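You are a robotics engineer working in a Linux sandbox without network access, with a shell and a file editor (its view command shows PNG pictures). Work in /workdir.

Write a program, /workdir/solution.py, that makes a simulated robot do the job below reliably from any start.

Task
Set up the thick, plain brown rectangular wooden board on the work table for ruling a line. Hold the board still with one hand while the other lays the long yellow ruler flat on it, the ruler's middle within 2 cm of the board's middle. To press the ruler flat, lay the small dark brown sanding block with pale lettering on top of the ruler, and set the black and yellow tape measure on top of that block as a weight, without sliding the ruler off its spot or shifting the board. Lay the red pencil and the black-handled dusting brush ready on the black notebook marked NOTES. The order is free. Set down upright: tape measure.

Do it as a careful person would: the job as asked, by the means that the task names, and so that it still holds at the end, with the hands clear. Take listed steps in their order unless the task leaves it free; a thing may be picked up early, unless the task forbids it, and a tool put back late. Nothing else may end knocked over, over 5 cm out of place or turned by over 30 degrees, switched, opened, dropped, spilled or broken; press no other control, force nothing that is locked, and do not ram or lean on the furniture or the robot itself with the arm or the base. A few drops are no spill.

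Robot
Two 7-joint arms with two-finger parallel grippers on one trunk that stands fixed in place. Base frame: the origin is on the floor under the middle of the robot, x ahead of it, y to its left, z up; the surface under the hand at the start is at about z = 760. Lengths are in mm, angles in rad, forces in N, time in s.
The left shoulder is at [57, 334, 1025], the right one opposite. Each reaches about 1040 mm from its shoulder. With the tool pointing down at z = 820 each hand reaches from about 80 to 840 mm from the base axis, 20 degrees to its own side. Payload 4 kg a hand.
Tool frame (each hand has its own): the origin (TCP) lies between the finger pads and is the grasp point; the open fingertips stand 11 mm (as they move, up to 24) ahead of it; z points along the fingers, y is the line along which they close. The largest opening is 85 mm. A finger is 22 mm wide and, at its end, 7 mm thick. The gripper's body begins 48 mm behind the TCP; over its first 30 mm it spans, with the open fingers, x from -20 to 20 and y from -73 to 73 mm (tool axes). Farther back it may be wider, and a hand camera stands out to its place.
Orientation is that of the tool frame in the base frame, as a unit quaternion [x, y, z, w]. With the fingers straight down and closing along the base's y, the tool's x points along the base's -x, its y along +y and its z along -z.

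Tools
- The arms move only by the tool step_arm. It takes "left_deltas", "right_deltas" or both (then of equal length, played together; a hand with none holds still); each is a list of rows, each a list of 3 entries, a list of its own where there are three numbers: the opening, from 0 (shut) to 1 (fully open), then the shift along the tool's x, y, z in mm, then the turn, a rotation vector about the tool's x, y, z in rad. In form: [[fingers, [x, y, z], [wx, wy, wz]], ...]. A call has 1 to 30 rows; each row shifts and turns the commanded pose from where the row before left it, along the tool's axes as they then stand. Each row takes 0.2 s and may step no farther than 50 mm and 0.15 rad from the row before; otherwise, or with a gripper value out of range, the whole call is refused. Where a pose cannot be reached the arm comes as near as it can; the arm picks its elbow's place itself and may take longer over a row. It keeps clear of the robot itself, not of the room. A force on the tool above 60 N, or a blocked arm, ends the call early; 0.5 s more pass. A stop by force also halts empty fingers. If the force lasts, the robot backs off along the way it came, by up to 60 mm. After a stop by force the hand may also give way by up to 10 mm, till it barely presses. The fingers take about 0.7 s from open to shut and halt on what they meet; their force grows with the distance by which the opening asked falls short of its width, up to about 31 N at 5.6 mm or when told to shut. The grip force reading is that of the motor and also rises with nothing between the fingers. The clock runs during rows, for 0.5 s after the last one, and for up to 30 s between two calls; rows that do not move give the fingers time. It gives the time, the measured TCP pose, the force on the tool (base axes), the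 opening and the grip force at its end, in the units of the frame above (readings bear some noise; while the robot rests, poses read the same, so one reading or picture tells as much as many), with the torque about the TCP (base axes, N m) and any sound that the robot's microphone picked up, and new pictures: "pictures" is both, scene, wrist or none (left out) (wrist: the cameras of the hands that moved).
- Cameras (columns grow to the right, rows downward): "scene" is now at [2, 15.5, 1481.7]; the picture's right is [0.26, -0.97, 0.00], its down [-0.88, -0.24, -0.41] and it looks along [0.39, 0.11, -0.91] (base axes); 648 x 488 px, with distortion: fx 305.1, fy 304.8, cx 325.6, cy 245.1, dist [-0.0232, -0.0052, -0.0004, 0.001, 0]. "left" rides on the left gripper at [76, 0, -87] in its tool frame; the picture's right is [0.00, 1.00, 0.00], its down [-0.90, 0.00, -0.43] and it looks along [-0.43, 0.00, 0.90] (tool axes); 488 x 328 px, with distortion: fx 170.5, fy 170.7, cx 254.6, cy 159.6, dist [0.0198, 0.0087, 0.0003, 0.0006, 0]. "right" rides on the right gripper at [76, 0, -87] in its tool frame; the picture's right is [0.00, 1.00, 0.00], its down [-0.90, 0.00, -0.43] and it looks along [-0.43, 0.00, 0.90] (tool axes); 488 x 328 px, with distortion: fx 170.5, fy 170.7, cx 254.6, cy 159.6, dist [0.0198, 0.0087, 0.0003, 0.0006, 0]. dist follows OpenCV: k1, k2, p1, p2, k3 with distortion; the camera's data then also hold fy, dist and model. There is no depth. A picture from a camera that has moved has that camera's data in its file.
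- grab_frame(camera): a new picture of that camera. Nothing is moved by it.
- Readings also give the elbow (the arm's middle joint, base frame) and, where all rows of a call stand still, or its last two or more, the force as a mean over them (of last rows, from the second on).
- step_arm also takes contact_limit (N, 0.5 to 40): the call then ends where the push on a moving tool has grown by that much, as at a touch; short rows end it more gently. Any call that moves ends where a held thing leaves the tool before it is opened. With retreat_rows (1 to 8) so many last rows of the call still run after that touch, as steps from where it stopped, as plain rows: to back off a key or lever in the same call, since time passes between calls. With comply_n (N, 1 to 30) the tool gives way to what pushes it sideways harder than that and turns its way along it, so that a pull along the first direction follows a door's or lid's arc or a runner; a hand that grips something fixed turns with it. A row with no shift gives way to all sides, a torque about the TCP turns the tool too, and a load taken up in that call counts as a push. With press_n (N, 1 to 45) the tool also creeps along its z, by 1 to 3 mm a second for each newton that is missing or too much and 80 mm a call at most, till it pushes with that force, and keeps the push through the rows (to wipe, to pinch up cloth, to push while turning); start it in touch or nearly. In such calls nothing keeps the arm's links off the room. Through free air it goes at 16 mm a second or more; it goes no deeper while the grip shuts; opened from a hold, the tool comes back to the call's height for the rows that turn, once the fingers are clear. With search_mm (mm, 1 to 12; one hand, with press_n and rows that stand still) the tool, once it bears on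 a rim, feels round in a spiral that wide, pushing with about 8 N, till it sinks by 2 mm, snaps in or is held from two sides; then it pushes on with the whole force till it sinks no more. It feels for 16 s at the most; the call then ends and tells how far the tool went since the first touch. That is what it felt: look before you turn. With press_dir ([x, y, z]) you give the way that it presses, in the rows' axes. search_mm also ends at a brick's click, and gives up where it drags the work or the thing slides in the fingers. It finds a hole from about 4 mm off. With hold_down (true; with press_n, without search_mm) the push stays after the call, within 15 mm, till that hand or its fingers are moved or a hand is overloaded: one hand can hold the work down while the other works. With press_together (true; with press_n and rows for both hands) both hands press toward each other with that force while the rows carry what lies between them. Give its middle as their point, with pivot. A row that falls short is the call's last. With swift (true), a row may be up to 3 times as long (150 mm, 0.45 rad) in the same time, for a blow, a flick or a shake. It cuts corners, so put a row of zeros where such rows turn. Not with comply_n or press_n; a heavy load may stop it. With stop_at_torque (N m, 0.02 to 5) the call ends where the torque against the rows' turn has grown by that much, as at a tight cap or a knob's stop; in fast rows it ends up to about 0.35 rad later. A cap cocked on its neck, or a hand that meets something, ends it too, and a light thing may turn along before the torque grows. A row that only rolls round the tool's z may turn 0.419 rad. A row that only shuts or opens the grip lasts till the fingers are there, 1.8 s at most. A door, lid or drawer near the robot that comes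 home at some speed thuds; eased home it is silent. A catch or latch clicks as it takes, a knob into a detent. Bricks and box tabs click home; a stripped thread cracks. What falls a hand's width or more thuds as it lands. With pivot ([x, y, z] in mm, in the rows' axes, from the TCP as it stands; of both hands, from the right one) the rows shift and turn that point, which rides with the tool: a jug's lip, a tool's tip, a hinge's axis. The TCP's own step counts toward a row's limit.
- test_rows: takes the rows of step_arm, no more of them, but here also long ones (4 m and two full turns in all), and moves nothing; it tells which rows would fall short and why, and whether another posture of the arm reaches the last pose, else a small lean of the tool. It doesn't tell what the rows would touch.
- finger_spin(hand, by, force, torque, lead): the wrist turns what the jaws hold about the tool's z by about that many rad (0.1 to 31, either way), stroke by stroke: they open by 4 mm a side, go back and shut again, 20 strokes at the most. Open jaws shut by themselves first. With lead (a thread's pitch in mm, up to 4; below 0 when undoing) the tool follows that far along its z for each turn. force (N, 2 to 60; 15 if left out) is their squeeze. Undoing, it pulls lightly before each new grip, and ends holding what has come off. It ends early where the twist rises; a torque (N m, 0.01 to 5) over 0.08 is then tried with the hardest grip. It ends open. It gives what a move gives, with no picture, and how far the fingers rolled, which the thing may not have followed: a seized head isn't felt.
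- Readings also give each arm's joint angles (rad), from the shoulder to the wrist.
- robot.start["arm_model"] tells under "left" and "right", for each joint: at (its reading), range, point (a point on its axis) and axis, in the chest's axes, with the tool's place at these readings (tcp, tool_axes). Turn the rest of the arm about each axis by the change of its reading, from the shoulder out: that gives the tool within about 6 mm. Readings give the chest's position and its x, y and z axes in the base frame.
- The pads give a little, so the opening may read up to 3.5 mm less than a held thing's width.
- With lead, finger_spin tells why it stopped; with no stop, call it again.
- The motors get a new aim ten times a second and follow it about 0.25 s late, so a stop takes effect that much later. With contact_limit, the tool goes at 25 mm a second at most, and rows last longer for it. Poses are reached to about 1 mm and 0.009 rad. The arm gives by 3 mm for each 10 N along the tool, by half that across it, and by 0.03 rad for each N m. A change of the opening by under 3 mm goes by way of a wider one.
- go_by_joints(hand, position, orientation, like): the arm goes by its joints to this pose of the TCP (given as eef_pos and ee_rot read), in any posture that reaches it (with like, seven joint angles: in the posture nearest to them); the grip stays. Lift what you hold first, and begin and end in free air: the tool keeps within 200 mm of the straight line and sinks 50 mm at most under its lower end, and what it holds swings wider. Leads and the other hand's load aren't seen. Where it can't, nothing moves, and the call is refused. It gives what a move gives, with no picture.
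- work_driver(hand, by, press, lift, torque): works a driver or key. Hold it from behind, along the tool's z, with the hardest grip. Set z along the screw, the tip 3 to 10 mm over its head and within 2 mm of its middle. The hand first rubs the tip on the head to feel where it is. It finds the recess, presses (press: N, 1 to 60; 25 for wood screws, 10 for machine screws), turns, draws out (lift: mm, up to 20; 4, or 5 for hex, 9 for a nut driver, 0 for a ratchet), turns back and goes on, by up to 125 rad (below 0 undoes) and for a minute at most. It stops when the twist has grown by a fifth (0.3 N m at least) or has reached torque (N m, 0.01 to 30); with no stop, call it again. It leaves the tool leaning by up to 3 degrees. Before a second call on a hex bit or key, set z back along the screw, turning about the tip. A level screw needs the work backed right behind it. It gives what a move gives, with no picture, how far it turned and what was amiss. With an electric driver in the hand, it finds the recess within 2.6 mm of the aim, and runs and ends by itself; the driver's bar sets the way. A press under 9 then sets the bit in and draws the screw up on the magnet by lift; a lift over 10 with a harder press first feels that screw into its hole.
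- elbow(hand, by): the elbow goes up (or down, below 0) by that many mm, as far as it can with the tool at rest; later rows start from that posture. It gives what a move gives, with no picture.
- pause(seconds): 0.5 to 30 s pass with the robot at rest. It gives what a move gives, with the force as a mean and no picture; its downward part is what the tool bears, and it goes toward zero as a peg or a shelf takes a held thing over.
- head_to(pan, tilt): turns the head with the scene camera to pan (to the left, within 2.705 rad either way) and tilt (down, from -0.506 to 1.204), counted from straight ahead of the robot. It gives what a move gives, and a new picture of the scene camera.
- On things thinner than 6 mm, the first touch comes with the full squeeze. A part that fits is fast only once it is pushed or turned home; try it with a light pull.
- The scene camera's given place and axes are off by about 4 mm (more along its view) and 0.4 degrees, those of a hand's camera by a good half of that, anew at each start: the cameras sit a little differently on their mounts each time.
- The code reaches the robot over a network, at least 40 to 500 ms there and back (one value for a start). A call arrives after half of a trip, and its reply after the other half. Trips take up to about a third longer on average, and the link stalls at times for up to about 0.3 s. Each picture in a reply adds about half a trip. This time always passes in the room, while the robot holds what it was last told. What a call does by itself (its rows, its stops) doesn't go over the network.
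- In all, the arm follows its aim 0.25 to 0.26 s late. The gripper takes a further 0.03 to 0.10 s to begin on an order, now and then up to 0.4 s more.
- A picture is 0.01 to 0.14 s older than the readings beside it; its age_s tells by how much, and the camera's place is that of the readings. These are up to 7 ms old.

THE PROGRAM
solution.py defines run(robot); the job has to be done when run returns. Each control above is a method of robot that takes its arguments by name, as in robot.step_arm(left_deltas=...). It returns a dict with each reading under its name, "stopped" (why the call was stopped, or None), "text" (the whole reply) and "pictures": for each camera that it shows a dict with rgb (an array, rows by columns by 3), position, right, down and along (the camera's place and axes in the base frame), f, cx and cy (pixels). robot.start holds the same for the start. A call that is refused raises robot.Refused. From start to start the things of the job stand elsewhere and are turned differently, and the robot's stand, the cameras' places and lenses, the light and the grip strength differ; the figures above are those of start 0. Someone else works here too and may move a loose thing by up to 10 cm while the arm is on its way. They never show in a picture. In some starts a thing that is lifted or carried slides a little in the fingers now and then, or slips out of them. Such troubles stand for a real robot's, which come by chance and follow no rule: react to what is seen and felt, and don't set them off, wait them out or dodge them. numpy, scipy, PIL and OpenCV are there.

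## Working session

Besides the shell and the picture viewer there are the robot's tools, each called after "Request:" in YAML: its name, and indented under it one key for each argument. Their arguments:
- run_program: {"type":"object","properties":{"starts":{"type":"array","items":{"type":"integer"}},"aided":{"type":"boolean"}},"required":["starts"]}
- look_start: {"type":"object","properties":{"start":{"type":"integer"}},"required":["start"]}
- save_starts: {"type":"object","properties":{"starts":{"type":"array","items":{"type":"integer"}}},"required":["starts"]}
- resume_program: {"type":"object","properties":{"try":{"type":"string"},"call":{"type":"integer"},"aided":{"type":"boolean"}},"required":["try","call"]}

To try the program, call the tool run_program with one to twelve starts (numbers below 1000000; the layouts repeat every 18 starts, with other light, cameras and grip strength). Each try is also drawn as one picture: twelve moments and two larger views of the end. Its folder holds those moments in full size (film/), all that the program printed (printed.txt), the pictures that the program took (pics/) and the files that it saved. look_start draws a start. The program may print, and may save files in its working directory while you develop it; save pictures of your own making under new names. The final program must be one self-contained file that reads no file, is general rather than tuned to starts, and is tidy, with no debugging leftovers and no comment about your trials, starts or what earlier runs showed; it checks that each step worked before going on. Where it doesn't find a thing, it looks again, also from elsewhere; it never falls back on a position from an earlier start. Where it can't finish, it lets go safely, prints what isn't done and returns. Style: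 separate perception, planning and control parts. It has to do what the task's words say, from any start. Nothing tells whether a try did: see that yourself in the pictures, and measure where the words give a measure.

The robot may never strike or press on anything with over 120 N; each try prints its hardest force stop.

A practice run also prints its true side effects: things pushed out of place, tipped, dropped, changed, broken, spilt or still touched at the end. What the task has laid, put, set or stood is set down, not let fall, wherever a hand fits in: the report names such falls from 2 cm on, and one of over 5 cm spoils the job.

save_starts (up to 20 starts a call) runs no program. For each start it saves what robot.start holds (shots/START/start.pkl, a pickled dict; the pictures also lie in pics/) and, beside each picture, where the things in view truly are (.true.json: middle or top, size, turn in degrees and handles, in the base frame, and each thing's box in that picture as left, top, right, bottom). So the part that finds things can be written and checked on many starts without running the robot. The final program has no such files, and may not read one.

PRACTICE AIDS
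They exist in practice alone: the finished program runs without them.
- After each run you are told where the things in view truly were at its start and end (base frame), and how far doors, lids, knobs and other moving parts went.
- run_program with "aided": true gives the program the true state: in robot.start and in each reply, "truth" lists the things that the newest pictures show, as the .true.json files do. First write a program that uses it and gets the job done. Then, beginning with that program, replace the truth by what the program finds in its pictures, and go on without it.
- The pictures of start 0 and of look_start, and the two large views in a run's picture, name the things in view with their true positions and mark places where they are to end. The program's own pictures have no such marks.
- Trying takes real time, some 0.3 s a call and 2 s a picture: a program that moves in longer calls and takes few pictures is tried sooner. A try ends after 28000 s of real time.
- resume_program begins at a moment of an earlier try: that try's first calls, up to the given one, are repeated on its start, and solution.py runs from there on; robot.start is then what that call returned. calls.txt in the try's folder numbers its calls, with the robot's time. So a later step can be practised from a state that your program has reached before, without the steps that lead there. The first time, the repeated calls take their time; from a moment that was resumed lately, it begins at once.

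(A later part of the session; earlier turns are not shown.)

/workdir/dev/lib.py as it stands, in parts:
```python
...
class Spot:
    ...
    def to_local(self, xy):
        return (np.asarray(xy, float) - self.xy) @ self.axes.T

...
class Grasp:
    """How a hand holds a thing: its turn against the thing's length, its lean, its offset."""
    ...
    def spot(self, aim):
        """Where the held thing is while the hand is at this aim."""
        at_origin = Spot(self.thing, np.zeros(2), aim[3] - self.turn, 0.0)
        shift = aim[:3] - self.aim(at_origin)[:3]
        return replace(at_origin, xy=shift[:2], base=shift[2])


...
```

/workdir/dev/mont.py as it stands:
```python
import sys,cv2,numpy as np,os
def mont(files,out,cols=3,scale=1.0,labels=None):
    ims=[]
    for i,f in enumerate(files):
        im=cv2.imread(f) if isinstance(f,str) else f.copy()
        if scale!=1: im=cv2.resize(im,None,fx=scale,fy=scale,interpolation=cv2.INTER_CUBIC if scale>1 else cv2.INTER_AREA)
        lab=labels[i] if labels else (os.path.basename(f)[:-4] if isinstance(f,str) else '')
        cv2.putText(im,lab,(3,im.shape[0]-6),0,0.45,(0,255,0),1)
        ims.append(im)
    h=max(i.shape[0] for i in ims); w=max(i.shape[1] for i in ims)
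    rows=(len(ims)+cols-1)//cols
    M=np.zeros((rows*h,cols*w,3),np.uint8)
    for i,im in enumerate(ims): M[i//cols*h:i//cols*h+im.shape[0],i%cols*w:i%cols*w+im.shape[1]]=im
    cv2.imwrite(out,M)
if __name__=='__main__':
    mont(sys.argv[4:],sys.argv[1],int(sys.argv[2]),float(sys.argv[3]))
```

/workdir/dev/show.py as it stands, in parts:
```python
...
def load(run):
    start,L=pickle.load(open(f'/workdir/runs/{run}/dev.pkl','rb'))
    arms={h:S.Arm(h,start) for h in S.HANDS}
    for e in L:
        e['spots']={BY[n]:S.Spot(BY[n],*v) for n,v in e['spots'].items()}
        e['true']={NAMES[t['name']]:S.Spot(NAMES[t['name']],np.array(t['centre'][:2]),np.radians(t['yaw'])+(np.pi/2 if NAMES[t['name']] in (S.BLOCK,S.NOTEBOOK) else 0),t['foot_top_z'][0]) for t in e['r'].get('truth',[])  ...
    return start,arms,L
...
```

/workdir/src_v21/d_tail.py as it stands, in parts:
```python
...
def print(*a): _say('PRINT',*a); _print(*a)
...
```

```bash
cd /workdir && cat src/p4_control.py src/d_tail.py
```

```text
# ======================================================================================
# Control: moving the hands, feeling for contact, taking pictures
# ======================================================================================

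MOST_ROWS = 30


class Rig:
    """The robot's controls, with the latest readings and what each hand was last told."""

    def __init__(self, robot):
        self.robot, self.reading = robot, robot.start
        self.arms = {hand: Arm(hand, robot.start) for hand in HANDS}
        self.aims = {hand: self.measured(hand) for hand in HANDS}
        self.openings = {hand: FULL_OPENING for hand in HANDS}

    def call(self, control, **arguments):
        reply = getattr(self.robot, control)(**arguments)
        self.reading = {**self.reading, **reply}
        return reply

    def joints(self, hand):
        return np.array(self.reading[f"{hand}_joint angles"])

    def measured(self, hand):
        axes = Rotation.from_quat(self.reading[f"{hand}_ee_rot"]).as_matrix()
        heading, roll, tilt = Rotation.from_matrix(axes * [-1, 1, -1]).as_euler("ZXY")
        return self.arms[hand].unwound([*self.reading[f"{hand}_eef_pos"], heading, -tilt, roll], self.joints(hand)[6])

    def is_at(self, hand, aim, tolerance=15.0):
        measured = self.measured(hand)
        turn = Rotation.from_matrix(tool_axes(measured).T @ tool_axes(aim)).magnitude()
        return max(np.linalg.norm(measured[:3] - aim[:3]), 200 * turn) < tolerance

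    def width(self, hand):
        return self.reading[f"{hand}_width"]

    def rows(self, hand, aims):
        """The rows that take the commanded pose through these aims."""
        aims = np.array([self.aims[hand], *aims])
        axes = tool_axes(aims)
        grip = float(np.clip(self.openings[hand] / FULL_OPENING, 0, 1))
        return [[grip, (axes[i].T @ (aims[i + 1, :3] - aims[i, :3])).tolist(),
                 Rotation.from_matrix(axes[i].T @ axes[i + 1]).as_rotvec().tolist()]
                for i in range(len(aims) - 1)]

    def steps(self, hand, waypoints, pace):
        """Aims along the waypoints, one for each row, that start and end gently."""
        points = np.array([self.aims[hand], *waypoints])
        legs = np.diff(points, axis=0)
        lengths = np.maximum(np.linalg.norm(legs[:, :3], axis=1) / pace[0], np.abs(legs[:, 3:]).sum(1) / pace[1])
        marks = np.append(0, np.cumsum(lengths + 1e-9))
        speeds = np.ones(int(np.ceil(marks[-1])) + (marks[-1] > 1))
        speeds[[0, -1]] = 0.5 if len(speeds) > 1 else 1
        at = np.cumsum(speeds) / speeds.sum() * marks[-1]
        return list(np.column_stack([np.interp(at, marks, column) for column in points.T]))

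    def can_follow(self, hand, waypoints):
        """Whether the arm gets through these waypoints from where it is."""
        aims = self.steps(hand, waypoints, FAST)
        aims = aims[::-1][::len(aims) // MOST_ROWS + 1][::-1]
        try:
            reply = self.robot.test_rows(**{f"{hand}_deltas": self.rows(hand, aims)})
        except self.robot.Refused:
            return False
        return f"{hand} hand would fall short" not in reply

    def step(self, hand, aims, **options):
        """One call with a row for each aim. Tells whether the hand got to the last one."""
        reply = self.call("step_arm", **{f"{hand}_deltas": self.rows(hand, aims)}, **options)
        self.aims[hand] = np.array(aims[-1])
        cut_short = reply["stopped"] or any(key.startswith(f"{hand} hand out of reach") for key in reply)
        for either in HANDS:
            if (cut_short and either == hand) or not self.is_at(either, self.aims[either], 6.0):
                self.aims[either] = self.measured(either)
        return not reply["stopped"] and self.is_at(hand, aims[-1])

    def play(self, hand, aims, **options):
        return all(self.step(hand, part, **options) for part in np.array_split(aims, -(-len(aims) // MOST_ROWS)))

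    def follow(self, hand, waypoints, pace=FAST, **options):
        return self.play(hand, self.steps(hand, waypoints, pace), **options)

    def change_posture(self, hand, aim, joints):
        """Goes to an aim high in free air by the joints, in the posture nearest to the given one."""
        self.call("go_by_joints", hand=hand, position=aim[:3].tolist(), like=list(joints),
                  orientation=Rotation.from_matrix(tool_axes(aim)).as_quat().tolist())
        self.aims[hand] = self.measured(hand)

    def trimmed(self, hand, aim):
        """The aim to command so that the hand, as it now deviates, gets to this one."""
        most = np.array([6, 6, 6, 0.03, 0.03, 0.03])
        return aim + np.clip(self.aims[hand] - self.measured(hand), -most, most)

    def feel_down(self, hand, aim, margin, depth):
        """Goes to a margin above an aim, and creeps down to a depth below it, until the hand touches.

        Gives how far above the aim it stopped, or None if it met nothing."""
        near = shifted(aim, margin * UP)
        if self.follow(hand, [near], (5.0, 0.03), contact_limit=5):
            near = self.trimmed(hand, near)
            if self.play(hand, [shifted(near, -down * UP) for down in np.arange(margin + depth)], contact_limit=3):
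                return None
        return self.measured(hand)[2] - aim[2]

    def set_fingers(self, hand, opening):
        self.openings[hand] = opening
        self.step(hand, [self.aims[hand]])
        return self.width(hand)

    def press_down(self, hand, force, shift=(0, 0, 0)):
        """Presses straight down while it makes a shift, and keeps pressing until the hand is moved."""
        aim = self.aims[hand]
        aims = [aim] * 8 + (list(np.linspace(aim, shifted(aim, shift), 15)) if np.any(shift) else [])
        self.step(hand, aims, press_n=force, press_dir=(tool_axes(aim).T @ -UP).tolist(), hold_down=True)
        self.aims[hand] = self.measured(hand)

    def bearing(self, hand):
        """The force with which a hand presses down."""
        return self.reading[f"{hand}_contact_force"][2]

    def turn_head(self, pan, tilt):
        self.call("head_to", pan=pan, tilt=tilt)

    def view(self, camera):
        picture = self.call("grab_frame", camera=camera)["pictures"][camera]
        return View(picture, body_spheres(self.reading, self.arms))


# ---- development logging (not part of the final program) ----
import pickle, time, traceback
np.set_printoptions(suppress=True, linewidth=200, precision=2)
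_NAMES={'mahogany blank':BOARD,'notebook':NOTEBOOK,'ruler':RULER,'sanding block':BLOCK,'tape measure':TAPE,'pencil':PENCIL,'dusting brush':BRUSH}
_LOG=[]; _TXT=[]; _ST={'truth':{},'job':None}
def _say(*a):
    _TXT.append(f"[{_ST['job'].rig.reading['clock']:6.1f} #{_ST.get('n',0)}] "+' '.join(str(x) for x in a))
def _wrapm(cls,name,after=None,before=None):
    old=getattr(cls,name)
    def new(self,*a,**k):
        if before: before(self,*a,**k)
        r=old(self,*a,**k)
        if after: after(self,r,*a,**k)
        return r
    setattr(cls,name,new)
def _truth(thing):
    for t in _ST['job'].rig.reading.get('truth',[]):
        if _NAMES.get(t['name']) is thing:
            return Spot(thing,np.array(t['centre'][:2]),np.radians(t['yaw'])+(np.pi/2 if thing in (BLOCK,NOTEBOOK) else 0),t['foot_top_z'][0]),t['tilt']
def _desc(s):
    t=_truth(s.spot.thing); d=f"{s.spot.thing.name[:6]} {s.spot.xy.round()} {np.degrees(s.spot.yaw):.0f} z{s.spot.base:.0f} sc {s.score:.2f} seen {s.seen:.2f} fit {s.fit:.2f}"
    if t: d+=f" ERR {t[0].to_local(s.spot.xy).round(1)} {np.degrees(wrap(s.spot.yaw-t[0].yaw,np.pi)):.0f} dz {s.spot.base-t[0].base:.0f} tilt {t[1]}"
    return d
def _after_call(self,r,control,**k):
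    _ST['n']=_ST.get('n',0)+1
    if r.get('sound'): _say('SOUND',r['sound'])
    if r.get('stopped') and 'contact_limit' not in k: _say('STOP',control,str(r['stopped'])[:150])
    if control=='step_arm' and 'short' in r['text']: _say('SHORT',r['text'][max(0,r['text'].index('short')-80):][:220].replace('\n',' '))
    if control=='grab_frame':
        j=_ST['job']; _say('pic',len(_LOG),k['camera'])
        _LOG.append(dict(r={**self.reading},camera=k['camera'],spots={t.name:(s.xy,s.yaw,s.base) for t,s in j.scene.spots.items()},held=j.grasp and {**j.grasp.__dict__,'thing':j.grasp.thing.name}))
        for t in self.reading.get('truth',[]):
            if j.grasp and _NAMES.get(t['name']) is j.grasp.thing:
                e=j.grasp.spot(self.measured(j.grasp.hand)); _say('  inhand',e.to_local(t['centre'][:2]).round(1),round(t['centre'][2]-e.base-e.thing.height/2,1),'tilt',t['tilt'])
_wrapm(Rig,'call',_after_call)
_wrapm(Scene,'nearby',lambda s,r,*a:_say('  near',_desc(r)))
_wrapm(Scene,'anywhere',lambda s,r,*a:_say('  any ',_desc(r)))
_wrapm(Rig,'feel_down',lambda s,r,h,aim,*a:_say('touch',h,r if r is None else round(r,1),(s.measured(h)-aim).round(3)[[0,1,3,4,5]]))
_wrapm(Rig,'set_fingers',lambda s,r,h,o:_say('fingers',h,o,'->',r,s.reading[h+'_grasp_force']))
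_wrapm(Rig,'bearing',lambda s,r,h:_say('bearing',r))
_wrapm(Rig,'can_follow',lambda s,r,h,w:r or _say('CANNOT',h,np.round(w[-1],2)))
_wrapm(Rig,'change_posture',before=lambda s,h,a,j:_say('POSTURE',h,s.joints(h)))
def _dev(s,r,h,a,**k):
    if r and not s.is_at(h,a[-1],8): _say('DEV',h,(s.measured(h)-a[-1]).round(3),s.joints(h))
    if abs(s.joints(h)[2])>2.2: _say('ODD',h,s.joints(h))
_wrapm(Rig,'step',_dev)
_wrapm(Rig,'play',lambda s,r,h,a,**k:r or 'contact_limit' in k or _say('MISSED',h,(s.measured(h)-a[-1]).round(2),s.joints(h)))
_wrapm(Job,'choose',lambda s,r,t:_say('PLAN',r.grasp.thing.name,f"{r.cost:.1f}",r.grasp.hand,np.round([r.grasp.turn,r.grasp.tilt,r.grasp.roll,r.grasp.along],2),'to',r.target.xy.round(),round(np.degrees(r.target.yaw)),r.target.base,'hold',None if r.hold is None else r.hold.round(2)))
_wrapm(LowPath,'waypoints',lambda s,r:_ST['job'].grasp and _say('path',len(r)*5,'top',round(max(w[2] for w in r)-s.lowest+s.style.clearance)))
for _n in ('find','review','put_aside'): _wrapm(Job,_n,before=lambda s,*a,_n=_n:_say(_n.upper(),*[t.name for t in a]))
_print=print
def print(*a): _say('PRINT',*a); _print(*a)
def run(robot):
    job=Job(robot); _ST['job']=job; _ST['n']=0
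    try: job.run()
    except Exception: _TXT.append(traceback.format_exc()); raise
    finally:
        open('log.txt','w').write('\n'.join(_TXT)+'\n'); pickle.dump((robot.start,_LOG),open('dev.pkl','wb'))
```

```bash
cd /workdir && cat src/p5_job.py
```

```text
# ======================================================================================
# The job: look, take, carry, set down, check, and try again after a setback
# ======================================================================================

HEAD_POSES = ((0.15, 0.95), (-0.4, 1.0), (0.7, 1.0), (0.1, 1.2))    # pan and tilt
GOOD_FIT, POOR_FIT = 0.76, 0.62     # of a sighting: what is believed at first, and at last
HOLDING_FORCE, DRAGGING_FORCE = 10.0, 5.0
MOST_TRIES = 25                     # for each thing


class Setback(Exception):
    """A step did not work out; the job goes on from what is found afterwards."""


class Blocked(Setback):
    """A hand did not get where it should, which speaks against trying the same plan again."""


def require(condition, complaint, setback=Setback):
    if not condition:
        raise setback(complaint)


class Job:
    def __init__(self, robot):
        self.robot, self.rig, self.scene = robot, Rig(robot), Scene()
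        self.planner = None
        self.grasp = None           # of the thing that is in a hand
        self.holder = None          # the hand that presses on the board
        self.doubted = []           # things whose spots need a close look
        self.postures = {}          # each arm's joint angles at rest
        self.tries = dict.fromkeys(THINGS, 0)
        self.misgrips = dict.fromkeys(THINGS, 0)    # in a row

    # Looking

    def view(self, camera):
        view = self.rig.view(camera)
        self.scene.terrain.clear_up(view, self.scene.spots.values())
        return view

    def convincing(self, sighting):
        """Whether to believe a sighting; the bar sinks each time that the thing was not found."""
        misses = sum(spot.thing is sighting.spot.thing for spot in self.scene.refuted)
        return sighting.seen > 0.45 and sighting.fit > max(GOOD_FIT - 0.035 * misses, POOR_FIT)

    def update(self, view, *things):
        """Updates the spots of the things that a view shows well, and gives those things."""
        found = []
        for thing in things:
            sighting = self.scene.nearby(view, thing)
            if self.convincing(sighting):
                self.scene.settle(sighting.spot)
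                found.append(thing)
        return found

    def survey(self):
        """Finds all things with the head's camera, from another side if some are not in view."""
        self.rest(*HANDS)
        best, views = {}, []
        for pose in HEAD_POSES:
            self.rig.turn_head(*pose)
            views.append(self.rig.view("scene"))
            for thing in THINGS:
                if thing not in best or best[thing].score < POOR_FIT:
                    sightings = [self.scene.anywhere(views[-1], thing), best.get(thing)]
                    best[thing] = max(filter(None, sightings), key=lambda sighting: sighting.score)
                    self.scene.spots[thing] = best[thing].spot
            if min(sighting.score for sighting in best.values()) >= POOR_FIT:
                break
        self.scene.terrain = Terrain(views[0], self.scene.spots.values())
        self.planner = Planner(self.rig.arms, self.scene.spots, self.scene.terrain)

    def inspect(self, thing):
        """Looks from close by at a thing and what lies on it. Tells whether it is there."""
        spot = self.scene.spots[thing]
        for hand, aim in self.planner.viewpoints(spot, self.rig.aims):
            self.rest(OTHER[hand])
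            if self.rig.can_follow(hand, self.rig.arms[hand].route(self.rig.aims[hand], aim)):
                self.travel(hand, aim)
                return thing in self.update(self.view(hand), thing, *self.scene.riders(thing))
        return False

    def find(self, thing):
        """Finds a thing whose spot is in doubt: where it was, or else wherever the head sees it."""
        for pose in (None, *HEAD_POSES):
            if pose:
                self.scene.refuted.append(self.scene.spots[thing])
                self.rest(*HANDS)
                self.rig.turn_head(*pose)
                self.scene.spots[thing] = self.scene.anywhere(self.view("scene"), thing).spot
            if self.inspect(thing):
                self.doubted.remove(thing)
                return
        raise Setback(f"the {thing.name} is not to be found")

    def confirm(self, camera, spot, tolerance):
        """Requires a close look to show a thing near a spot, and gives where it is."""
        if spot.thing not in self.update(self.view(camera), spot.thing):
            self.doubted.append(spot.thing)
            raise Setback(f"the {spot.thing.name} is not where it was")
        now = self.scene.spots[spot.thing]
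        require(now.shift_from(spot) < tolerance, f"the {spot.thing.name} has moved")
        return now

    def confirm_destination(self, thing):
        """Requires that the thing under the loaded hand has stayed, as far as the cameras see past the load."""
        hand, before = self.grasp.hand, self.scene.spots[thing]
        for camera in (hand, "scene"):
            sighting = self.scene.nearby(self.view(camera), thing, [self.grasp.spot(self.rig.measured(hand))])
            if sighting.seen > 0.25 and sighting.fit > GOOD_FIT:
                moved = sighting.spot.shift_from(before) > 30
                if moved or camera == hand:
                    self.scene.settle(sighting.spot)
                if moved:
                    self.doubted.append(thing)
                    raise Setback(f"the {thing.name} has moved")
                return

    def review(self):
        """Checks the finished work with the head's camera, and doubts what looks otherwise."""
        self.rest(*HANDS)
        self.rig.turn_head(*HEAD_POSES[0])
        view = self.view("scene")
        for thing, spot in self.scene.spots.items():
            sighting = self.scene.nearby(view, thing)
            if sighting.fit < POOR_FIT or sighting.spot.shift_from(spot) > 25:
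                self.doubted.append(thing)

    # Moving an empty hand

    def travel(self, hand, aim):
        rig = self.rig
        rig.openings[hand] = FULL_OPENING
        arrived = rig.follow(hand, rig.arms[hand].route(rig.aims[hand], aim))
        require(arrived, f"the {hand} hand did not get through", Blocked)

    def rest(self, *hands):
        """Takes hands to their rest, and untwists an arm that has come into an odd posture."""
        rig = self.rig
        for hand in hands:
            aim = rig.arms[hand].rest_aim()
            if not rig.is_at(hand, aim):
                rig.openings[hand] = FULL_OPENING
                rig.follow(hand, rig.arms[hand].route(rig.aims[hand], aim))
                usual = self.postures.setdefault(hand, rig.joints(hand))
                if rig.aims[hand][2] > aim[2] - 60 and np.abs(rig.joints(hand) - usual).max() > 2.3:
                    rig.change_posture(hand, aim, usual)

    def withdraw(self, hand):
        """Lifts a hand straight off whatever it is at."""
        rig = self.rig
        way = [shifted(rig.aims[hand], height * UP) for height in (10, 55)]
        if rig.aims[hand][2] < TABLE_Z + TRAVEL_HEIGHT:
            rig.follow(hand, [way[0], rig.arms[hand].within_reach(way[1])], CAREFUL)

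    def touch(self, hand, aim, thing, leeway):
        """Sets the closed fingertips on a thing. Gives how far above the aim they met it, at most a leeway."""
        rig, arm, planned = self.rig, self.rig.arms[hand], self.scene.spots[thing]
        self.travel(hand, arm.plumb_overlook(aim[3], planned))
        aim = arm.unwound(carried_aim(aim, planned, self.confirm(hand, planned, 30)))
        rig.openings[hand] = 0
        way = [arm.within_reach(shifted(aim, height * UP)) for height in (80, 30 + leeway)]
        require(rig.follow(hand, way), f"the {thing.name} is out of reach", Blocked)
        height = rig.feel_down(hand, aim, leeway + 1, 8)
        if height is None or abs(height) > leeway:
            self.doubted.append(thing)
            raise Blocked(f"the fingers did not meet the {thing.name}")
        return height

    # Holding the board

    def hold_board(self, hand, aim):
        self.holder = hand
        self.touch(hand, aim, BOARD, 5)
        self.rig.press_down(hand, HOLDING_FORCE)
        self.require_hold()

    def require_hold(self):
        require(self.rig.bearing(self.holder) > HOLDING_FORCE / 2, "the board is not held", Blocked)

    def release_board(self):
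        """Lets go of the board, after the other hand has made room."""
        if self.holder:
            self.rest(OTHER[self.holder])
            self.withdraw(self.holder)
            self.holder = None

    # Taking a thing elsewhere

    def choose(self, thing):
        """The best transfer for a thing that the arms can follow: to its place, or else aside."""
        wanted = thing in GOES_ON and (GOES_ON[thing] not in GOES_ON or self.scene.in_place(GOES_ON[thing]))
        for transfer in self.planner.plans(thing, wanted):
            ways = self.planner.ways(transfer)
            self.rest(*map(OTHER.get, ways))
            if all(self.rig.can_follow(hand, self.rig.arms[hand].route(self.rig.aims[hand], way[0]) + way)
                   for hand, way in ways.items()):
                return transfer
        self.doubted.append(thing)
        raise Setback(f"there is no way to move the {thing.name}")

    def approach(self, grasp):
        """Brings the opened fingers just over a thing, looking twice on the way. Gives the grasp's aim."""
        rig, hand, thing = self.rig, grasp.hand, grasp.thing
        arm, style, spot = rig.arms[hand], STYLES[thing], self.scene.spots[thing]
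        self.travel(hand, arm.overlook(grasp.aim(spot), spot))
        spot = self.confirm(hand, spot, 30)
        rig.openings[hand] = style.opening
        low = arm.within_reach(shifted(arm.unwound(grasp.aim(spot)), (thing.height - style.tips + 28) * UP))
        require(rig.follow(hand, [low]), f"the {thing.name} is out of reach", Blocked)
        closer = self.scene.nearby(self.view(hand), thing).spot
        if closer.shift_from(spot) > 12:
            self.doubted.append(thing)
            raise Setback(f"the {thing.name} has moved")
        self.scene.settle(closer)
        return arm.unwound(grasp.aim(self.scene.spots[thing]))

    def take(self, grasp):
        """Grips a thing, after feeling with the fingertips for the ground beside it."""
        rig, hand, thing, style = self.rig, grasp.hand, grasp.thing, STYLES[grasp.thing]
        aim = self.approach(grasp)
        self.doubted.append(thing)
        self.misgrips[thing] += 1
        if thing is TAPE:
            require(rig.follow(hand, [aim], (5.0, 0.03), contact_limit=4), f"the fingers met the {thing.name}", Blocked)
        else:
            above = style.tips + grasp.tip_depth(style.width) - grasp.tip_depth(style.opening)
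            touch = rig.feel_down(hand, shifted(aim, -above * UP), 5, 5)
            require(touch is None or touch < max(5, thing.height - 4), f"the fingers met the {thing.name}", Blocked)
            rig.play(hand, [shifted(rig.aims[hand], (above + (4 if touch is None else 0)) * UP)])
        width = rig.set_fingers(hand, 0)
        if not style.width - 5 < width < style.width + 4:
            rig.set_fingers(hand, style.opening)
            raise Blocked(f"the fingers did not close on the {thing.name}")
        self.grasp, self.misgrips[thing] = grasp, 0

    def require_grip(self):
        """Notes where the held thing is, and opens the hand if it has slipped out."""
        grasp, style = self.grasp, STYLES[self.grasp.thing]
        spot = grasp.spot(self.rig.measured(grasp.hand))
        self.scene.spots[grasp.thing] = replace(spot, base=float(self.scene.level(grasp.thing, spot.xy)))
        if self.rig.width(grasp.hand) < style.width - 5:
            self.grasp = None
            self.rig.set_fingers(grasp.hand, style.opening)
            raise Setback(f"the {grasp.thing.name} slipped out of the fingers")

    def carry(self, target):
        rig, hand = self.rig, self.grasp.hand
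        way = LowPath(self.planner, self.grasp, rig.aims[hand], target, rig.aims.get(self.holder)).waypoints()
        arrived = rig.follow(hand, way, STYLES[self.grasp.thing].pace)
        self.require_grip()
        require(arrived, f"the {hand} hand did not get through", Blocked)

    def set_down(self, target):
        """Lowers the held thing until it bears on what is under it, and lets go."""
        rig, grasp, style = self.rig, self.grasp, STYLES[self.grasp.thing]
        aim = shifted(rig.arms[grasp.hand].unwound(grasp.aim(target)), max(0, -style.tips) * UP)
        touch = rig.feel_down(grasp.hand, aim, 12, 8)
        self.require_grip()
        if touch is None:
            self.doubted += [foundation(grasp.thing), GOES_ON[grasp.thing]]
            raise Setback(f"nothing bears the {grasp.thing.name}")
        self.let_go()
        self.scene.spots[grasp.thing] = target

    def let_go(self):
        hand, style = self.grasp.hand, STYLES[self.grasp.thing]
        self.grasp = None
        self.rig.set_fingers(hand, min(style.opening, style.width + 16))
        self.withdraw(hand)

    def perform(self, transfer):
        """Carries out a transfer, and looks at how the thing and its pile lie afterwards."""
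        grasp, arm = transfer.grasp, self.rig.arms[transfer.grasp.hand]
        base = self.scene.spots[foundation(grasp.thing)] if transfer.target.base > TABLE_Z else None
        target = partial(self.scene.following, transfer.target, base)
        if transfer.hold is not None:
            self.hold_board(OTHER[grasp.hand], transfer.hold)
            self.travel(grasp.hand, arm.overlook(grasp.aim(target()), base))
            self.confirm(grasp.hand, self.scene.spots[BOARD], 20)
        self.take(grasp)
        self.carry(target())
        if self.holder:
            self.require_hold()
        elif base:
            self.confirm_destination(base.thing)
        self.set_down(target())
        self.travel(grasp.hand, arm.overlook(grasp.aim(target()), base or target()))
        pile = [base.thing, *self.scene.riders(base.thing)] if base else [grasp.thing]
        if grasp.thing in self.update(self.view(grasp.hand), *pile):
            self.doubted.remove(grasp.thing)

    def bring(self, thing):
        """Gets a thing to its place, or one step nearer to that."""
        transfer = self.choose(thing)
        try:
            self.perform(transfer)
        except Blocked:
            self.planner.failed.append(transfer)
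            raise
        self.clear_hands()

    # Recovering

    def cramped(self, thing):
        """Whether a flat thing on the table may lean on another, or leaves the fingers no room."""
        spot = self.scene.spots[thing]
        too_near = thing is BLOCK and self.planner.crowding(spot, 25) > 0
        return thing is not TAPE and spot.base == TABLE_Z and (too_near or self.misgrips[thing] > 1)

    def drag(self, thing):
        """Draws a thing into the open with the closed fingertips."""
        hand, aim, shift = self.planner.drag(thing)
        self.misgrips[thing] = 0
        self.rest(OTHER[hand])
        raised = self.touch(hand, aim, thing, BOARD.height)
        self.doubted.append(thing)
        self.rig.press_down(hand, DRAGGING_FORCE, shift - raised * UP)
        self.withdraw(hand)

    def put_aside(self):
        """Sets the held thing down on the bare table, or failing that right where it is."""
        grasp, rig = self.grasp, self.rig
        try:
            here = grasp.spot(rig.measured(grasp.hand))
            options = self.planner.place_options(grasp, here, self.planner.parking(grasp.thing, here.xy))
            require(options, f"there is no room for the {grasp.thing.name}")
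            self.carry(options[0][1])
            self.set_down(options[0][1])
        except (Setback, self.robot.Refused):
            if self.grasp:
                depth = rig.measured(grasp.hand)[2] - TABLE_Z
                rig.follow(grasp.hand, [shifted(rig.aims[grasp.hand], -depth * UP)], (3.0, 0.03), contact_limit=3)
                self.let_go()

    def clear_hands(self):
        """Leaves both hands empty and off the work."""
        if self.grasp:
            self.put_aside()
        for hand in HANDS:
            if hand != self.holder:
                self.withdraw(hand)
        self.release_board()

    # The whole

    def next_step(self):
        """The next thing that needs attention and what to do with it, or None."""
        for thing in self.doubted:
            if self.tries[thing] < MOST_TRIES:
                return thing, self.find
        for thing, below in GOES_ON.items():
            ready = below not in GOES_ON or self.scene.in_place(below)
            if ready and not self.scene.in_place(thing):
                top = [thing, *self.scene.riders(thing)][-1]
                if self.tries[top] < MOST_TRIES and not {top, below} & set(self.doubted):
                    return top, self.drag if self.cramped(top) else self.bring
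        return None

    def work(self):
        """Takes step after step until nothing is left that can be done."""
        while step := self.next_step():
            thing, action = step
            try:
                self.tries[thing] += action != self.find
                action(thing)
            except (Setback, self.robot.Refused) as setback:
                print(f"Setback: {setback}.")
                self.tries[thing] += 3 * (action == self.find)
                self.clear_hands()
            self.doubted = list(dict.fromkeys(self.doubted))

    def run(self):
        self.survey()
        for _ in range(3):
            self.work()
            self.review()
            if not self.doubted:
                break
        self.work()
        self.rest(*HANDS)
        undone = [thing for thing in GOES_ON if thing in self.doubted or not self.scene.in_place(thing)]
        for thing in undone:
            print(f"Not done: the {thing.name} is not seen to lie on the {GOES_ON[thing].name}.")
        if not undone:
            print("Done.")


def run(robot):
    Job(robot).run()
```

```bash
cd /workdir && ls runs | tail -30; cat runs/026_start208/log.txt | sed -n 1,200p | cut -c1-190 | grep -n -i -A40 "PLAN tape" | head -120
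```

```text
017_start9
019_start10
019_start11
019_start3
019_start4
020_start12
020_start15
020_start17
021_start106
021_start108
021_start110
021_start113
021_start114
021_start116
021_start121
021_start122
022_start12
022_start15
023_start12
024_start12
025_start12
026_start200
026_start201
026_start202
026_start203
026_start204
026_start205
026_start206
026_start207
026_start208
101:[ 270.6 #107] PLAN tape measure 0.4 left [3.14 0.   0.   0.  ] to [384.  46.] 261 806.0 hold None
102-[ 276.9 #109] pic 23 left
103-[ 276.9 #109]   near tape m [437. 312.] 249 z760 sc 0.91 seen 1.00 fit 0.91 ERR [ 5.  -0.8] -4 dz 0 tilt 1
104-[ 279.5 #111] pic 24 left
105-[ 279.5 #111]   near tape m [437. 312.] 250 z760 sc 0.96 seen 1.00 fit 0.96 ERR [ 4.8 -0.2] -3 dz 0 tilt 1
106-[ 286.4 #113] fingers left 0 -> 31.9 39.1
107-[ 286.4 #113] path 440 top 73
108-[ 291.4 #115] pic 25 left
109-[ 291.4 #115]   inhand [-19.4   0.3] -28.4 tilt 0
110-[ 291.4 #115]   near board [386.  48.] 81 z760 sc 0.64 seen 0.45 fit 1.00 ERR [ 3.6 -0.1] -0 dz 0 tilt 0
111-[ 293.5 #116] touch left 24.8 [-1.34  0.46  0.   -0.01  0.  ]
112-[ 294.6 #117] fingers left 48 -> 48.3 0.3
113-[ 298.3 #120] pic 26 left
114-[ 298.3 #120]   near board [385.  46.] 80 z760 sc 0.66 seen 0.80 fit 0.73 ERR [2.1 0.7] -1 dz 0 tilt 0
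115-[ 298.3 #120]   near ruler [385.  47.] 81 z790 sc 0.74 seen 0.55 fit 1.11 ERR [-4.1 -0.4] -0 dz 0 tilt 0
116-[ 298.3 #120]   near sandin [338.  42.] 80 z790 sc 0.71 seen 0.70 fit 0.86 ERR [ 0.9 -2.1] -1 dz 0 tilt 0
117-[ 298.3 #120]   near tape m [395.  45.] 119 z793 sc 0.80 seen 1.00 fit 0.80 ERR [ 15.6 -39.5] 39 dz 5 tilt 94
118-[ 298.3 #120] PLAN sanding block 57.9 left [  0.     0.48   0.   -30.  ] to [385.  47.] 261 793.0 hold None
119-[ 303.0 #122] pic 27 left
120-[ 303.0 #122]   near sandin [336.  41.] 81 z790 sc 0.78 seen 0.79 fit 0.90 ERR [-0.4  0. ] -0 dz 0 tilt 0
121-[ 305.2 #124] pic 28 left
122-[ 305.2 #124]   near sandin [337.  39.] 80 z790 sc 0.72 seen 0.78 fit 0.82 ERR [-2. -1.] -1 dz 0 tilt 0
123-[ 310.6 #126] touch left 2.9 [-0.19 -0.24 -0.01  0.   -0.  ]
124-[ 313.4 #128] fingers left 0 -> 59.9 39.3
125-[ 313.4 #128] path 425 top 121
126-[ 324.6 #130] DEV left [1.56 0.25 9.23 0.   0.01 0.01] [ 0.72  0.57  0.61  2.12 -1.14  0.92 -0.7 ]
127-[ 324.6 #131] pic 29 left
128-[ 324.6 #131]   inhand [1.3 0.4] 0.3 tilt 4
129-[ 324.6 #131]   near board [386.  48.] 81 z760 sc 0.55 seen 0.36 fit 0.81 ERR [ 3.6 -0.1] -0 dz 0 tilt 0
130-[ 326.4 #132] touch left 30.1 [2.17 0.45 0.   0.   0.01]
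131-[ 327.6 #133] fingers left 76 -> 76.0 0.0
132-[ 330.7 #136] pic 30 left
133-[ 330.7 #136]   near board [386.  48.] 81 z760 sc 0.67 seen 0.62 fit 0.86 ERR [ 3.6 -0.1] -0 dz 0 tilt 0
134-[ 330.7 #136]   near ruler [385.  47.] 81 z790 sc 0.67 seen 0.46 fit 1.09 ERR [-4.1 -0.4] -0 dz 0 tilt 0
135-[ 330.7 #136]   near sandin [385.  47.] 261 z793 sc 0.54 seen 0.31 fit 0.83 ERR [-1.7  3. ] 1 dz 3 tilt 42
136-[ 330.7 #136]   near tape m [435.  47.] 111 z760 sc 0.76 seen 1.00 fit 0.76 ERR [ 6.5 -0.5] 31 dz -28 tilt 94
137-[ 330.7 #136] FIND sanding block
138-[ 337.3 #138] pic 31 left
139-[ 337.3 #138]   near sandin [366.  49.] 81 z790 sc 0.62 seen 0.56 fit 0.79 ERR [  0.  -16.2] 1 dz 0 tilt 42
140-[ 343.2 #139] PLAN sanding block 56.4 right [  0.     0.48   0.   -30.  ] to [385.  47.] 261 793.0 hold None
141-[ 348.9 #141] pic 32 right
```

```bash
cd /workdir && cat dev/held.py dev/crops.py dev/show.py dev/ed.py dev/build.sh; wc -l dev/*.py
```

```text
"""held.py globs...: collects the pictures of a held tape measure into /tmp/held.pkl and draws them."""
import sys,glob,pickle,os; sys.path[:0]=['/workdir/dev']
import show, lib as S, numpy as np, cv2
from scipy.spatial.transform import Rotation as R
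out=[]
for d in sorted(sum([glob.glob('/workdir/runs/'+g) for g in sys.argv[1:]],[])):
    if not os.path.exists(d+'/dev.pkl'): continue
    try: start,arms,L=show.load(os.path.basename(d))
    except Exception as ex: continue
    for i,e in enumerate(L):
        h=e.get('held')
        if h and h['thing']=='tape measure' and e['camera']==h['hand'] and S.TAPE in e['true']:
            r={k:v for k,v in e['r'].items() if k not in('pictures','arm_model')}; r['pictures']={e['camera']:e['r']['pictures'][e['camera']]}
            out.append(dict(name=f'{os.path.basename(d)}:{i}',e={**e,'r':r,'spots':{},'true':{}},arms=arms,true=(e['true'][S.TAPE].xy,e['true'][S.TAPE].yaw,e['true'][S.TAPE].base)))
pickle.dump(out,open('/tmp/held.pkl','wb')); print(len(out))
from mont import mont
ims=[]
for o in out[-24:]:
    im=o['e']['r']['pictures'][o['e']['camera']]['rgb'][100:328,175:335,::-1].copy(); h=o['e']['held']
    cv2.putText(im,f"{h['turn']:.0f} {h['tilt']:.1f}",(2,12),0,0.45,(255,255,255)); ims.append(im)
mont(ims,'/workdir/view/a.png',8,1)
"""crops.py name run:pic ...: enlarged crops round a thing's true place."""
import sys; sys.path[:0]=['/workdir/dev']
import show, lib as S, numpy as np, cv2
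from mont import mont
ims=[]; cache={}
for a in sys.argv[2:]:
    run,i=a.split(':')
    if run not in cache: cache={run:show.load(run)}
    start,arms,L=cache[run]; e=L[int(i)]; v=show.view(e,arms)
    t=[t for t in e['r']['truth'] if t['name']==sys.argv[1]][0]; c=np.array(t['centre']); p=v.project(c); r=70*v.focal_length/((c-v.position)@v.matrix[2])
    M=np.array([[150/r,0,150-p[0]*150/r],[0,150/r,150-p[1]*150/r]])
    ims.append(cv2.warpAffine(e['r']['pictures'][e['camera']]['rgb'][...,::-1].copy(),M,(300,300),flags=cv2.INTER_CUBIC))
    print(a,{k:t[k] for k in t if k not in('name','box')})
mont(ims,'/workdir/view/a.png',4,1)
"""show.py run pic [pic ...]: pictures of a run with believed (green) and true (red) outlines."""
import sys,pickle; sys.path[:0]=['/workdir/dev']
import lib as S, numpy as np, cv2
from mont import mont
NAMES={'mahogany blank':S.BOARD,'notebook':S.NOTEBOOK,'ruler':S.RULER,'sanding block':S.BLOCK,'tape measure':S.TAPE,'pencil':S.PENCIL,'dusting brush':S.BRUSH}
BY={t.name:t for t in S.THINGS}
def load(run):
    start,L=pickle.load(open(f'/workdir/runs/{run}/dev.pkl','rb'))
    arms={h:S.Arm(h,start) for h in S.HANDS}
    for e in L:
        e['spots']={BY[n]:S.Spot(BY[n],*v) for n,v in e['spots'].items()}
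        e['true']={NAMES[t['name']]:S.Spot(NAMES[t['name']],np.array(t['centre'][:2]),np.radians(t['yaw'])+(np.pi/2 if NAMES[t['name']] in (S.BLOCK,S.NOTEBOOK) else 0),t['foot_top_z'][0]) for t in e['r'].get('truth',[]) if t['name'] in NAMES}
    return start,arms,L
def view(e,arms): return S.View(e['r']['pictures'][e['camera']],S.body_spheres(e['r'],arms))
def draw(e,arms,extra=(),K=2):
    v=view(e,arms); im=e['r']['pictures'][e['camera']]['rgb'][...,::-1].copy()
    im[np.isnan(v.features[...,0])]//=2
    im=cv2.resize(im,None,fx=K,fy=K)
    for spots,col in ((e['spots'].values(),(0,255,0)),(e['true'].values(),(0,0,255)),(extra,(255,255,0))):
        for s in spots:
            p=np.column_stack([s.outline(step=10),np.full(len(s.outline(step=10)),s.top)])
            if ((p-v.position)@v.matrix[2]).min()>5: cv2.polylines(im,[(v.project(p)*K).round().astype(np.int32)],True,col)
    return im
if __name__=='__main__':
    start,arms,L=load(sys.argv[1]); ims=[draw(L[int(i)],arms) for i in sys.argv[2:]]
    mont(ims,'/workdir/view/a.png',min(len(ims),2),1 if len(ims)==1 else 0.7)
"""ed(path, old, new, ...) with a check that each old text is there once."""
def ed(p,*pairs):
    p='/workdir/src/'+p; s=open(p).read()
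    for a,b in zip(pairs[::2],pairs[1::2]):
        assert s.count(a)==1,(s.count(a),a)
        s=s.replace(a,b)
    open(p,'w').write(s)
#!/bin/sh
# build.sh [final]
cd /workdir; cat src/p1_model.py src/p2_perception.py src/p3_planning.py src/p4_control.py src/p5_job.py > dev/lib.py
if [ "$1" = final ]; then cp dev/lib.py solution.py; else cat dev/lib.py src/d_tail.py > solution.py; fi
python3 -c "import ast;ast.parse(open('solution.py').read())"
    37 dev/base.py
     8 dev/brief.py
    16 dev/cam.py
    14 dev/crops.py
    26 dev/data.py
     7 dev/ed.py
    41 dev/ev_hold.py
    11 dev/ev_mask.py
    33 dev/ev_path.py
    14 dev/ev_reach.py
    43 dev/ev_scene.py
    20 dev/ev_terrain.py
    37 dev/ev_wrist.py
    21 dev/held.py
  1745 dev/lib.py
    71 dev/mock.py
    16 dev/mont.py
    19 dev/odd.py
    19 dev/plantest.py
    26 dev/show.py
    13 dev/summ.py
  2237 total
```

```bash
cd /workdir && ls runs/026_start202; cat runs/026_start202/log.txt | cut -c1-170 | sed -n 55,110p; ls -la /tmp/held.pkl; python3 - <<'E'
import sys,pickle; sys.path[:0]=['/workdir/dev']
import lib as S, show, numpy as np
from scipy.spatial.transform import Rotation as R
np.set_printoptions(suppress=True,linewidth=200,precision=2)
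D=pickle.load(open('/tmp/held.pkl','rb'))
for o in D:
    e=o['e']; h=e['held']; r=e['r']; hand=h['hand']
    ax=R.from_quat(r[hand+'_ee_rot']).as_matrix()
    hd,ro,ti=R.from_matrix(ax*[-1,1,-1]).as_euler('ZXY')
    aim=np.array([*r[hand+'_eef_pos'],hd,-ti,ro])
    g=S.Grasp(**{**h,'thing':S.TAPE}); s=g.spot(aim)
    print(o['name'],round(h['turn']),round(h['tilt'],2),'true',s.to_local(o['true'][0]),round(o['true'][2]-s.base,1),'w',r[hand+'_width'],'f',r[hand+'_contact_force'],r[hand+'_torque'])
E
```

```text
calls.txt
dev.pkl
film
film.png
log.txt
pics
printed.txt
solution.py
[ 114.1 #52] pic 12 left
[ 114.1 #52]   inhand [6.9 0.4] -2.1 tilt 1
[ 114.1 #52]   near notebo [281. -97.] 103 z760 sc 0.66 seen 0.45 fit 1.06 ERR [-1.1 -1.9] -0 dz 0 tilt 0
[ 119.5 #54] touch left 1.6 [-1.51 -0.52 -0.    0.01 -0.  ]
[ 120.6 #55] fingers left 36 -> 36.3 0.1
[ 123.6 #58] pic 13 left
[ 123.6 #58]   near notebo [280. -96.] 103 z760 sc 0.93 seen 0.92 fit 1.00 ERR [-0.4 -1.2] -0 dz 0 tilt 0
[ 123.6 #58]   near pencil [ 251. -104.] 102 z773 sc 1.00 seen 1.00 fit 1.00 ERR [5.2 2.5] -1 dz 0 tilt 0
[ 123.6 #58]   near dustin [302. -96.] 284 z773 sc 1.00 seen 1.00 fit 1.00 ERR [-2.1 -4.5] 1 dz 3 tilt 1
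[ 123.6 #58] PLAN tape measure 1.8 left [3.14 0.   0.   0.  ] to [642. 189.] 0 760.0 hold None
[ 133.6 #60] pic 14 left
[ 133.6 #60]   near tape m [399. 424.] 352 z760 sc 0.94 seen 1.00 fit 0.94 ERR [ 4.1 -1.1] -3 dz 0 tilt 1
[ 136.5 #62] pic 15 left
[ 136.5 #62]   near tape m [400. 425.] -8 z760 sc 0.91 seen 1.00 fit 0.91 ERR [4.6 0.6] -3 dz 0 tilt 1
[ 143.2 #64] fingers left 0 -> 31.8 25.3
[ 143.2 #64] path 455 top 87
[ 147.1 #65] STOP step_arm stopped in row 16 (left hand): the held thing left the tool; the commanded pose is now the measured one
[ 147.1 #65] MISSED left [-121.59   70.13   58.69   -0.     -0.      0.  ] [ 0.26  0.53  0.17  1.69 -0.11  0.93 -0.05]
[ 148.6 #66] fingers left 58 -> 57.9 0.1
[ 148.6 #66] PRINT Setback: the tape measure slipped out of the fingers.
[ 150.2 #67] FIND tape measure
[ 151.3 #69] pic 16 left
[ 151.3 #69]   near tape m [425. 236.] 7 z760 sc 0.87 seen 1.00 fit 0.87 ERR [11.  21.1] 5 dz 0 tilt 90
[ 151.3 #69] PLAN tape measure 1.1 left [3.14 0.   0.   0.  ] to [625. 196.] 0 760.0 hold None
[ 157.5 #71] pic 17 left
[ 157.5 #71]   near tape m [426. 234.] 191 z760 sc 0.83 seen 1.00 fit 0.83 ERR [11.5 19. ] 9 dz 0 tilt 90
[ 163.6 #73] pic 18 left
[ 163.6 #73]   near tape m [406. 235.] 186 z760 sc 0.85 seen 1.00 fit 0.85 ERR [-8.3 20.4] 4 dz 0 tilt 90
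[ 163.6 #73] PRINT Setback: the tape measure has moved.
[ 165.8 #74] FIND tape measure
[ 169.3 #76] pic 19 left
[ 169.3 #76]   near tape m [413. 226.] -2 z760 sc 0.78 seen 1.00 fit 0.78 ERR [-1.5 10.8] -4 dz 0 tilt 90
[ 169.3 #76] PLAN tape measure 1.1 left [3.14 0.   0.   0.  ] to [613. 186.] 0 760.0 hold None
[ 177.5 #78] pic 20 left
[ 177.5 #78]   near tape m [425. 233.] 189 z760 sc 0.84 seen 1.00 fit 0.84 ERR [10.7 17.3] 7 dz 0 tilt 90
[ 183.4 #80] pic 21 left
[ 183.4 #80]   near tape m [408. 236.] 178 z760 sc 0.85 seen 1.00 fit 0.85 ERR [-5.8 20.8] -4 dz 0 tilt 90
[ 183.4 #80] PRINT Setback: the tape measure has moved.
[ 185.7 #81] FIND tape measure
[ 189.2 #83] pic 22 left
[ 189.2 #83]   near tape m [417. 226.] 182 z760 sc 0.78 seen 1.00 fit 0.78 ERR [ 2.2 10.6] -0 dz 0 tilt 90
[ 189.2 #83] PLAN tape measure 1.1 left [0. 0. 0. 0.] to [617. 186.] 180 760.0 hold None
[ 197.2 #85] pic 23 left
[ 197.2 #85]   near tape m [426. 233.] 188 z760 sc 0.84 seen 1.00 fit 0.84 ERR [11.9 17.9] 6 dz 0 tilt 90
[ 199.2 #87] pic 24 left
[ 199.2 #87]   near tape m [420. 236.] 7 z760 sc 0.82 seen 1.00 fit 0.82 ERR [ 5.3 20.7] 5 dz 0 tilt 90
[ 222.4 #91] PRINT Setback: the fingers met the tape measure.
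[ 224.0 #92] FIND tape measure
[ 227.3 #94] pic 25 left
[ 227.3 #94]   near tape m [415. 226.] 185 z760 sc 0.79 seen 1.00 fit 0.79 ERR [ 0.8 11.1] 3 dz 0 tilt 90
[ 227.3 #94] PLAN tape measure 1.4 left [0.   0.24 0.   0.  ] to [615. 186.] 180 760.0 hold None
[ 235.8 #96] pic 26 left
[ 235.8 #96]   near tape m [422. 235.] 364 z760 sc 0.84 seen 1.00 fit 0.84 ERR [ 7.3 19.5] 2 dz 0 tilt 90
[ 242.1 #98] pic 27 left
[ 242.1 #98]   near tape m [406. 234.] 166 z760 sc 0.85 seen 1.00 fit 0.85 ERR [-8.5 19.2] -16 dz 0 tilt 90
[ 242.1 #98] PRINT Setback: the tape measure has moved.
-rw-r--r-- 1 agent agent 13140609 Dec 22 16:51 /tmp/held.pkl
017_start1:21 0 0.0 true [-3.7  0.1] -0.2 w 32.5 f [-0.2, 0.0, -2.6] [-0.04, 0.01, 0.01]
017_start3:33 0 0.0 true [-3.2   0.08] -1.0 w 31.8 f [0.0, -0.3, -1.9] [-0.01, -0.03, 0.03]
017_start4:27 3 0.0 true [ 0.14 -0.52] -0.2 w 32.2 f [0.6, 0.0, -2.1] [-0.03, 0.01, 0.0]
017_start5:24 3 0.0 true [-1.3   0.09] 0.9 w 31.9 f [-0.5, -0.6, -2.2] [-0.01, 0.03, 0.0]
017_start6:20 3 0.0 true [-3.05 -0.58] -1.0 w 32.0 f [-0.4, 0.6, -2.8] [-0.05, -0.02, 0.02]
017_start9:21 3 0.0 true [-9.82  0.05] -0.6 w 31.9 f [0.7, -0.3, -2.3] [-0.02, -0.03, 0.03]
019_start10:20 3 0.0 true [-3.44 -0.09] -4.3 w 31.8 f [-0.1, -0.3, -2.9] [-0.01, -0.01, -0.01]
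019_start11:20 3 0.0 true [-3.   -0.04] -1.3 w 31.9 f [0.6, 0.3, -2.9] [-0.01, -0.01, 0.01]
019_start3:23 0 0.0 true [-4.3   0.18] -0.5 w 32.0 f [0.2, -0.8, -2.9] [0.0, 0.03, 0.0]
019_start4:26 3 0.0 true [-0.05 -0.4 ] 0.9 w 32.1 f [0.4, 0.5, -2.9] [0.03, 0.01, -0.01]
021_start106:23 3 0.0 true [-10.8    0.57] -20.5 w 32.0 f [0.9, -0.4, -1.4] [0.01, -0.02, -0.01]
021_start108:36 3 0.0 true [-3.8   0.17] -0.8 w 32.1 f [-0.4, 0.9, -3.2] [0.0, 0.0, -0.04]
021_start110:23 0 0.0 true [-2.1  -0.38] 0.6 w 32.0 f [-0.7, 0.3, -3.4] [0.04, 0.01, 0.04]
021_start113:23 3 0.0 true [-6.63  0.2 ] -0.9 w 31.9 f [-0.6, -1.0, -3.2] [-0.01, -0.04, 0.05]
021_start114:27 3 0.0 true [-2.05 -0.48] 2.4 w 32.3 f [1.1, 0.8, -3.0] [-0.02, 0.01, 0.02]
021_start116:23 0 0.0 true [-5.17 -0.22] 3.2 w 32.0 f [0.2, -0.4, -2.5] [0.0, -0.01, 0.04]
021_start121:20 3 0.0 true [-7.43 -0.32] -1.4 w 32.2 f [0.1, -0.5, -1.9] [0.02, -0.03, 0.0]
021_start122:23 0 0.0 true [-2.84 -0.78] 0.6 w 31.8 f [0.0, 0.2, -3.0] [-0.02, 0.0, -0.04]
026_start200:23 0 0.0 true [-5.29 -0.4 ] 2.1 w 31.5 f [-0.3, -0.2, -3.0] [0.01, 0.03, -0.03]
026_start201:20 0 0.0 true [-4.02 -0.58] 0.1 w 32.1 f [0.0, 0.8, -1.8] [0.0, 0.03, 0.01]
026_start203:23 3 0.0 true [-7.87 -0.53] 1.7 w 32.3 f [0.7, 0.6, -3.5] [0.0, -0.03, 0.0]
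026_start204:23 3 0.0 true [-4.39 -0.07] 1.5 w 32.1 f [0.3, -0.1, -2.9] [0.01, -0.05, 0.02]
026_start205:28 3 0.0 true [-20.    0.3] -28.0 w 32.5 f [-1.3, 0.0, -3.1] [-0.03, 0.01, 0.03]
026_start205:62 0 0.0 true [-0.8  0. ] 0.0 w 32.0 f [-0.5, 0.5, -2.6] [-0.01, 0.0, 0.01]
026_start206:26 0 0.0 true [-2.69  0.08] -1.2 w 31.9 f [0.7, 1.0, -3.5] [-0.02, -0.03, -0.02]
026_start207:60 3 0.0 true [-6.21 -0.32] -1.2 w 31.8 f [-0.8, -1.1, -2.3] [-0.03, 0.02, -0.01]
026_start208:25 3 0.0 true [-19.36   0.25] -28.9 w 31.9 f [0.0, -0.8, -1.8] [-0.05, 0.02, 0.03]
```

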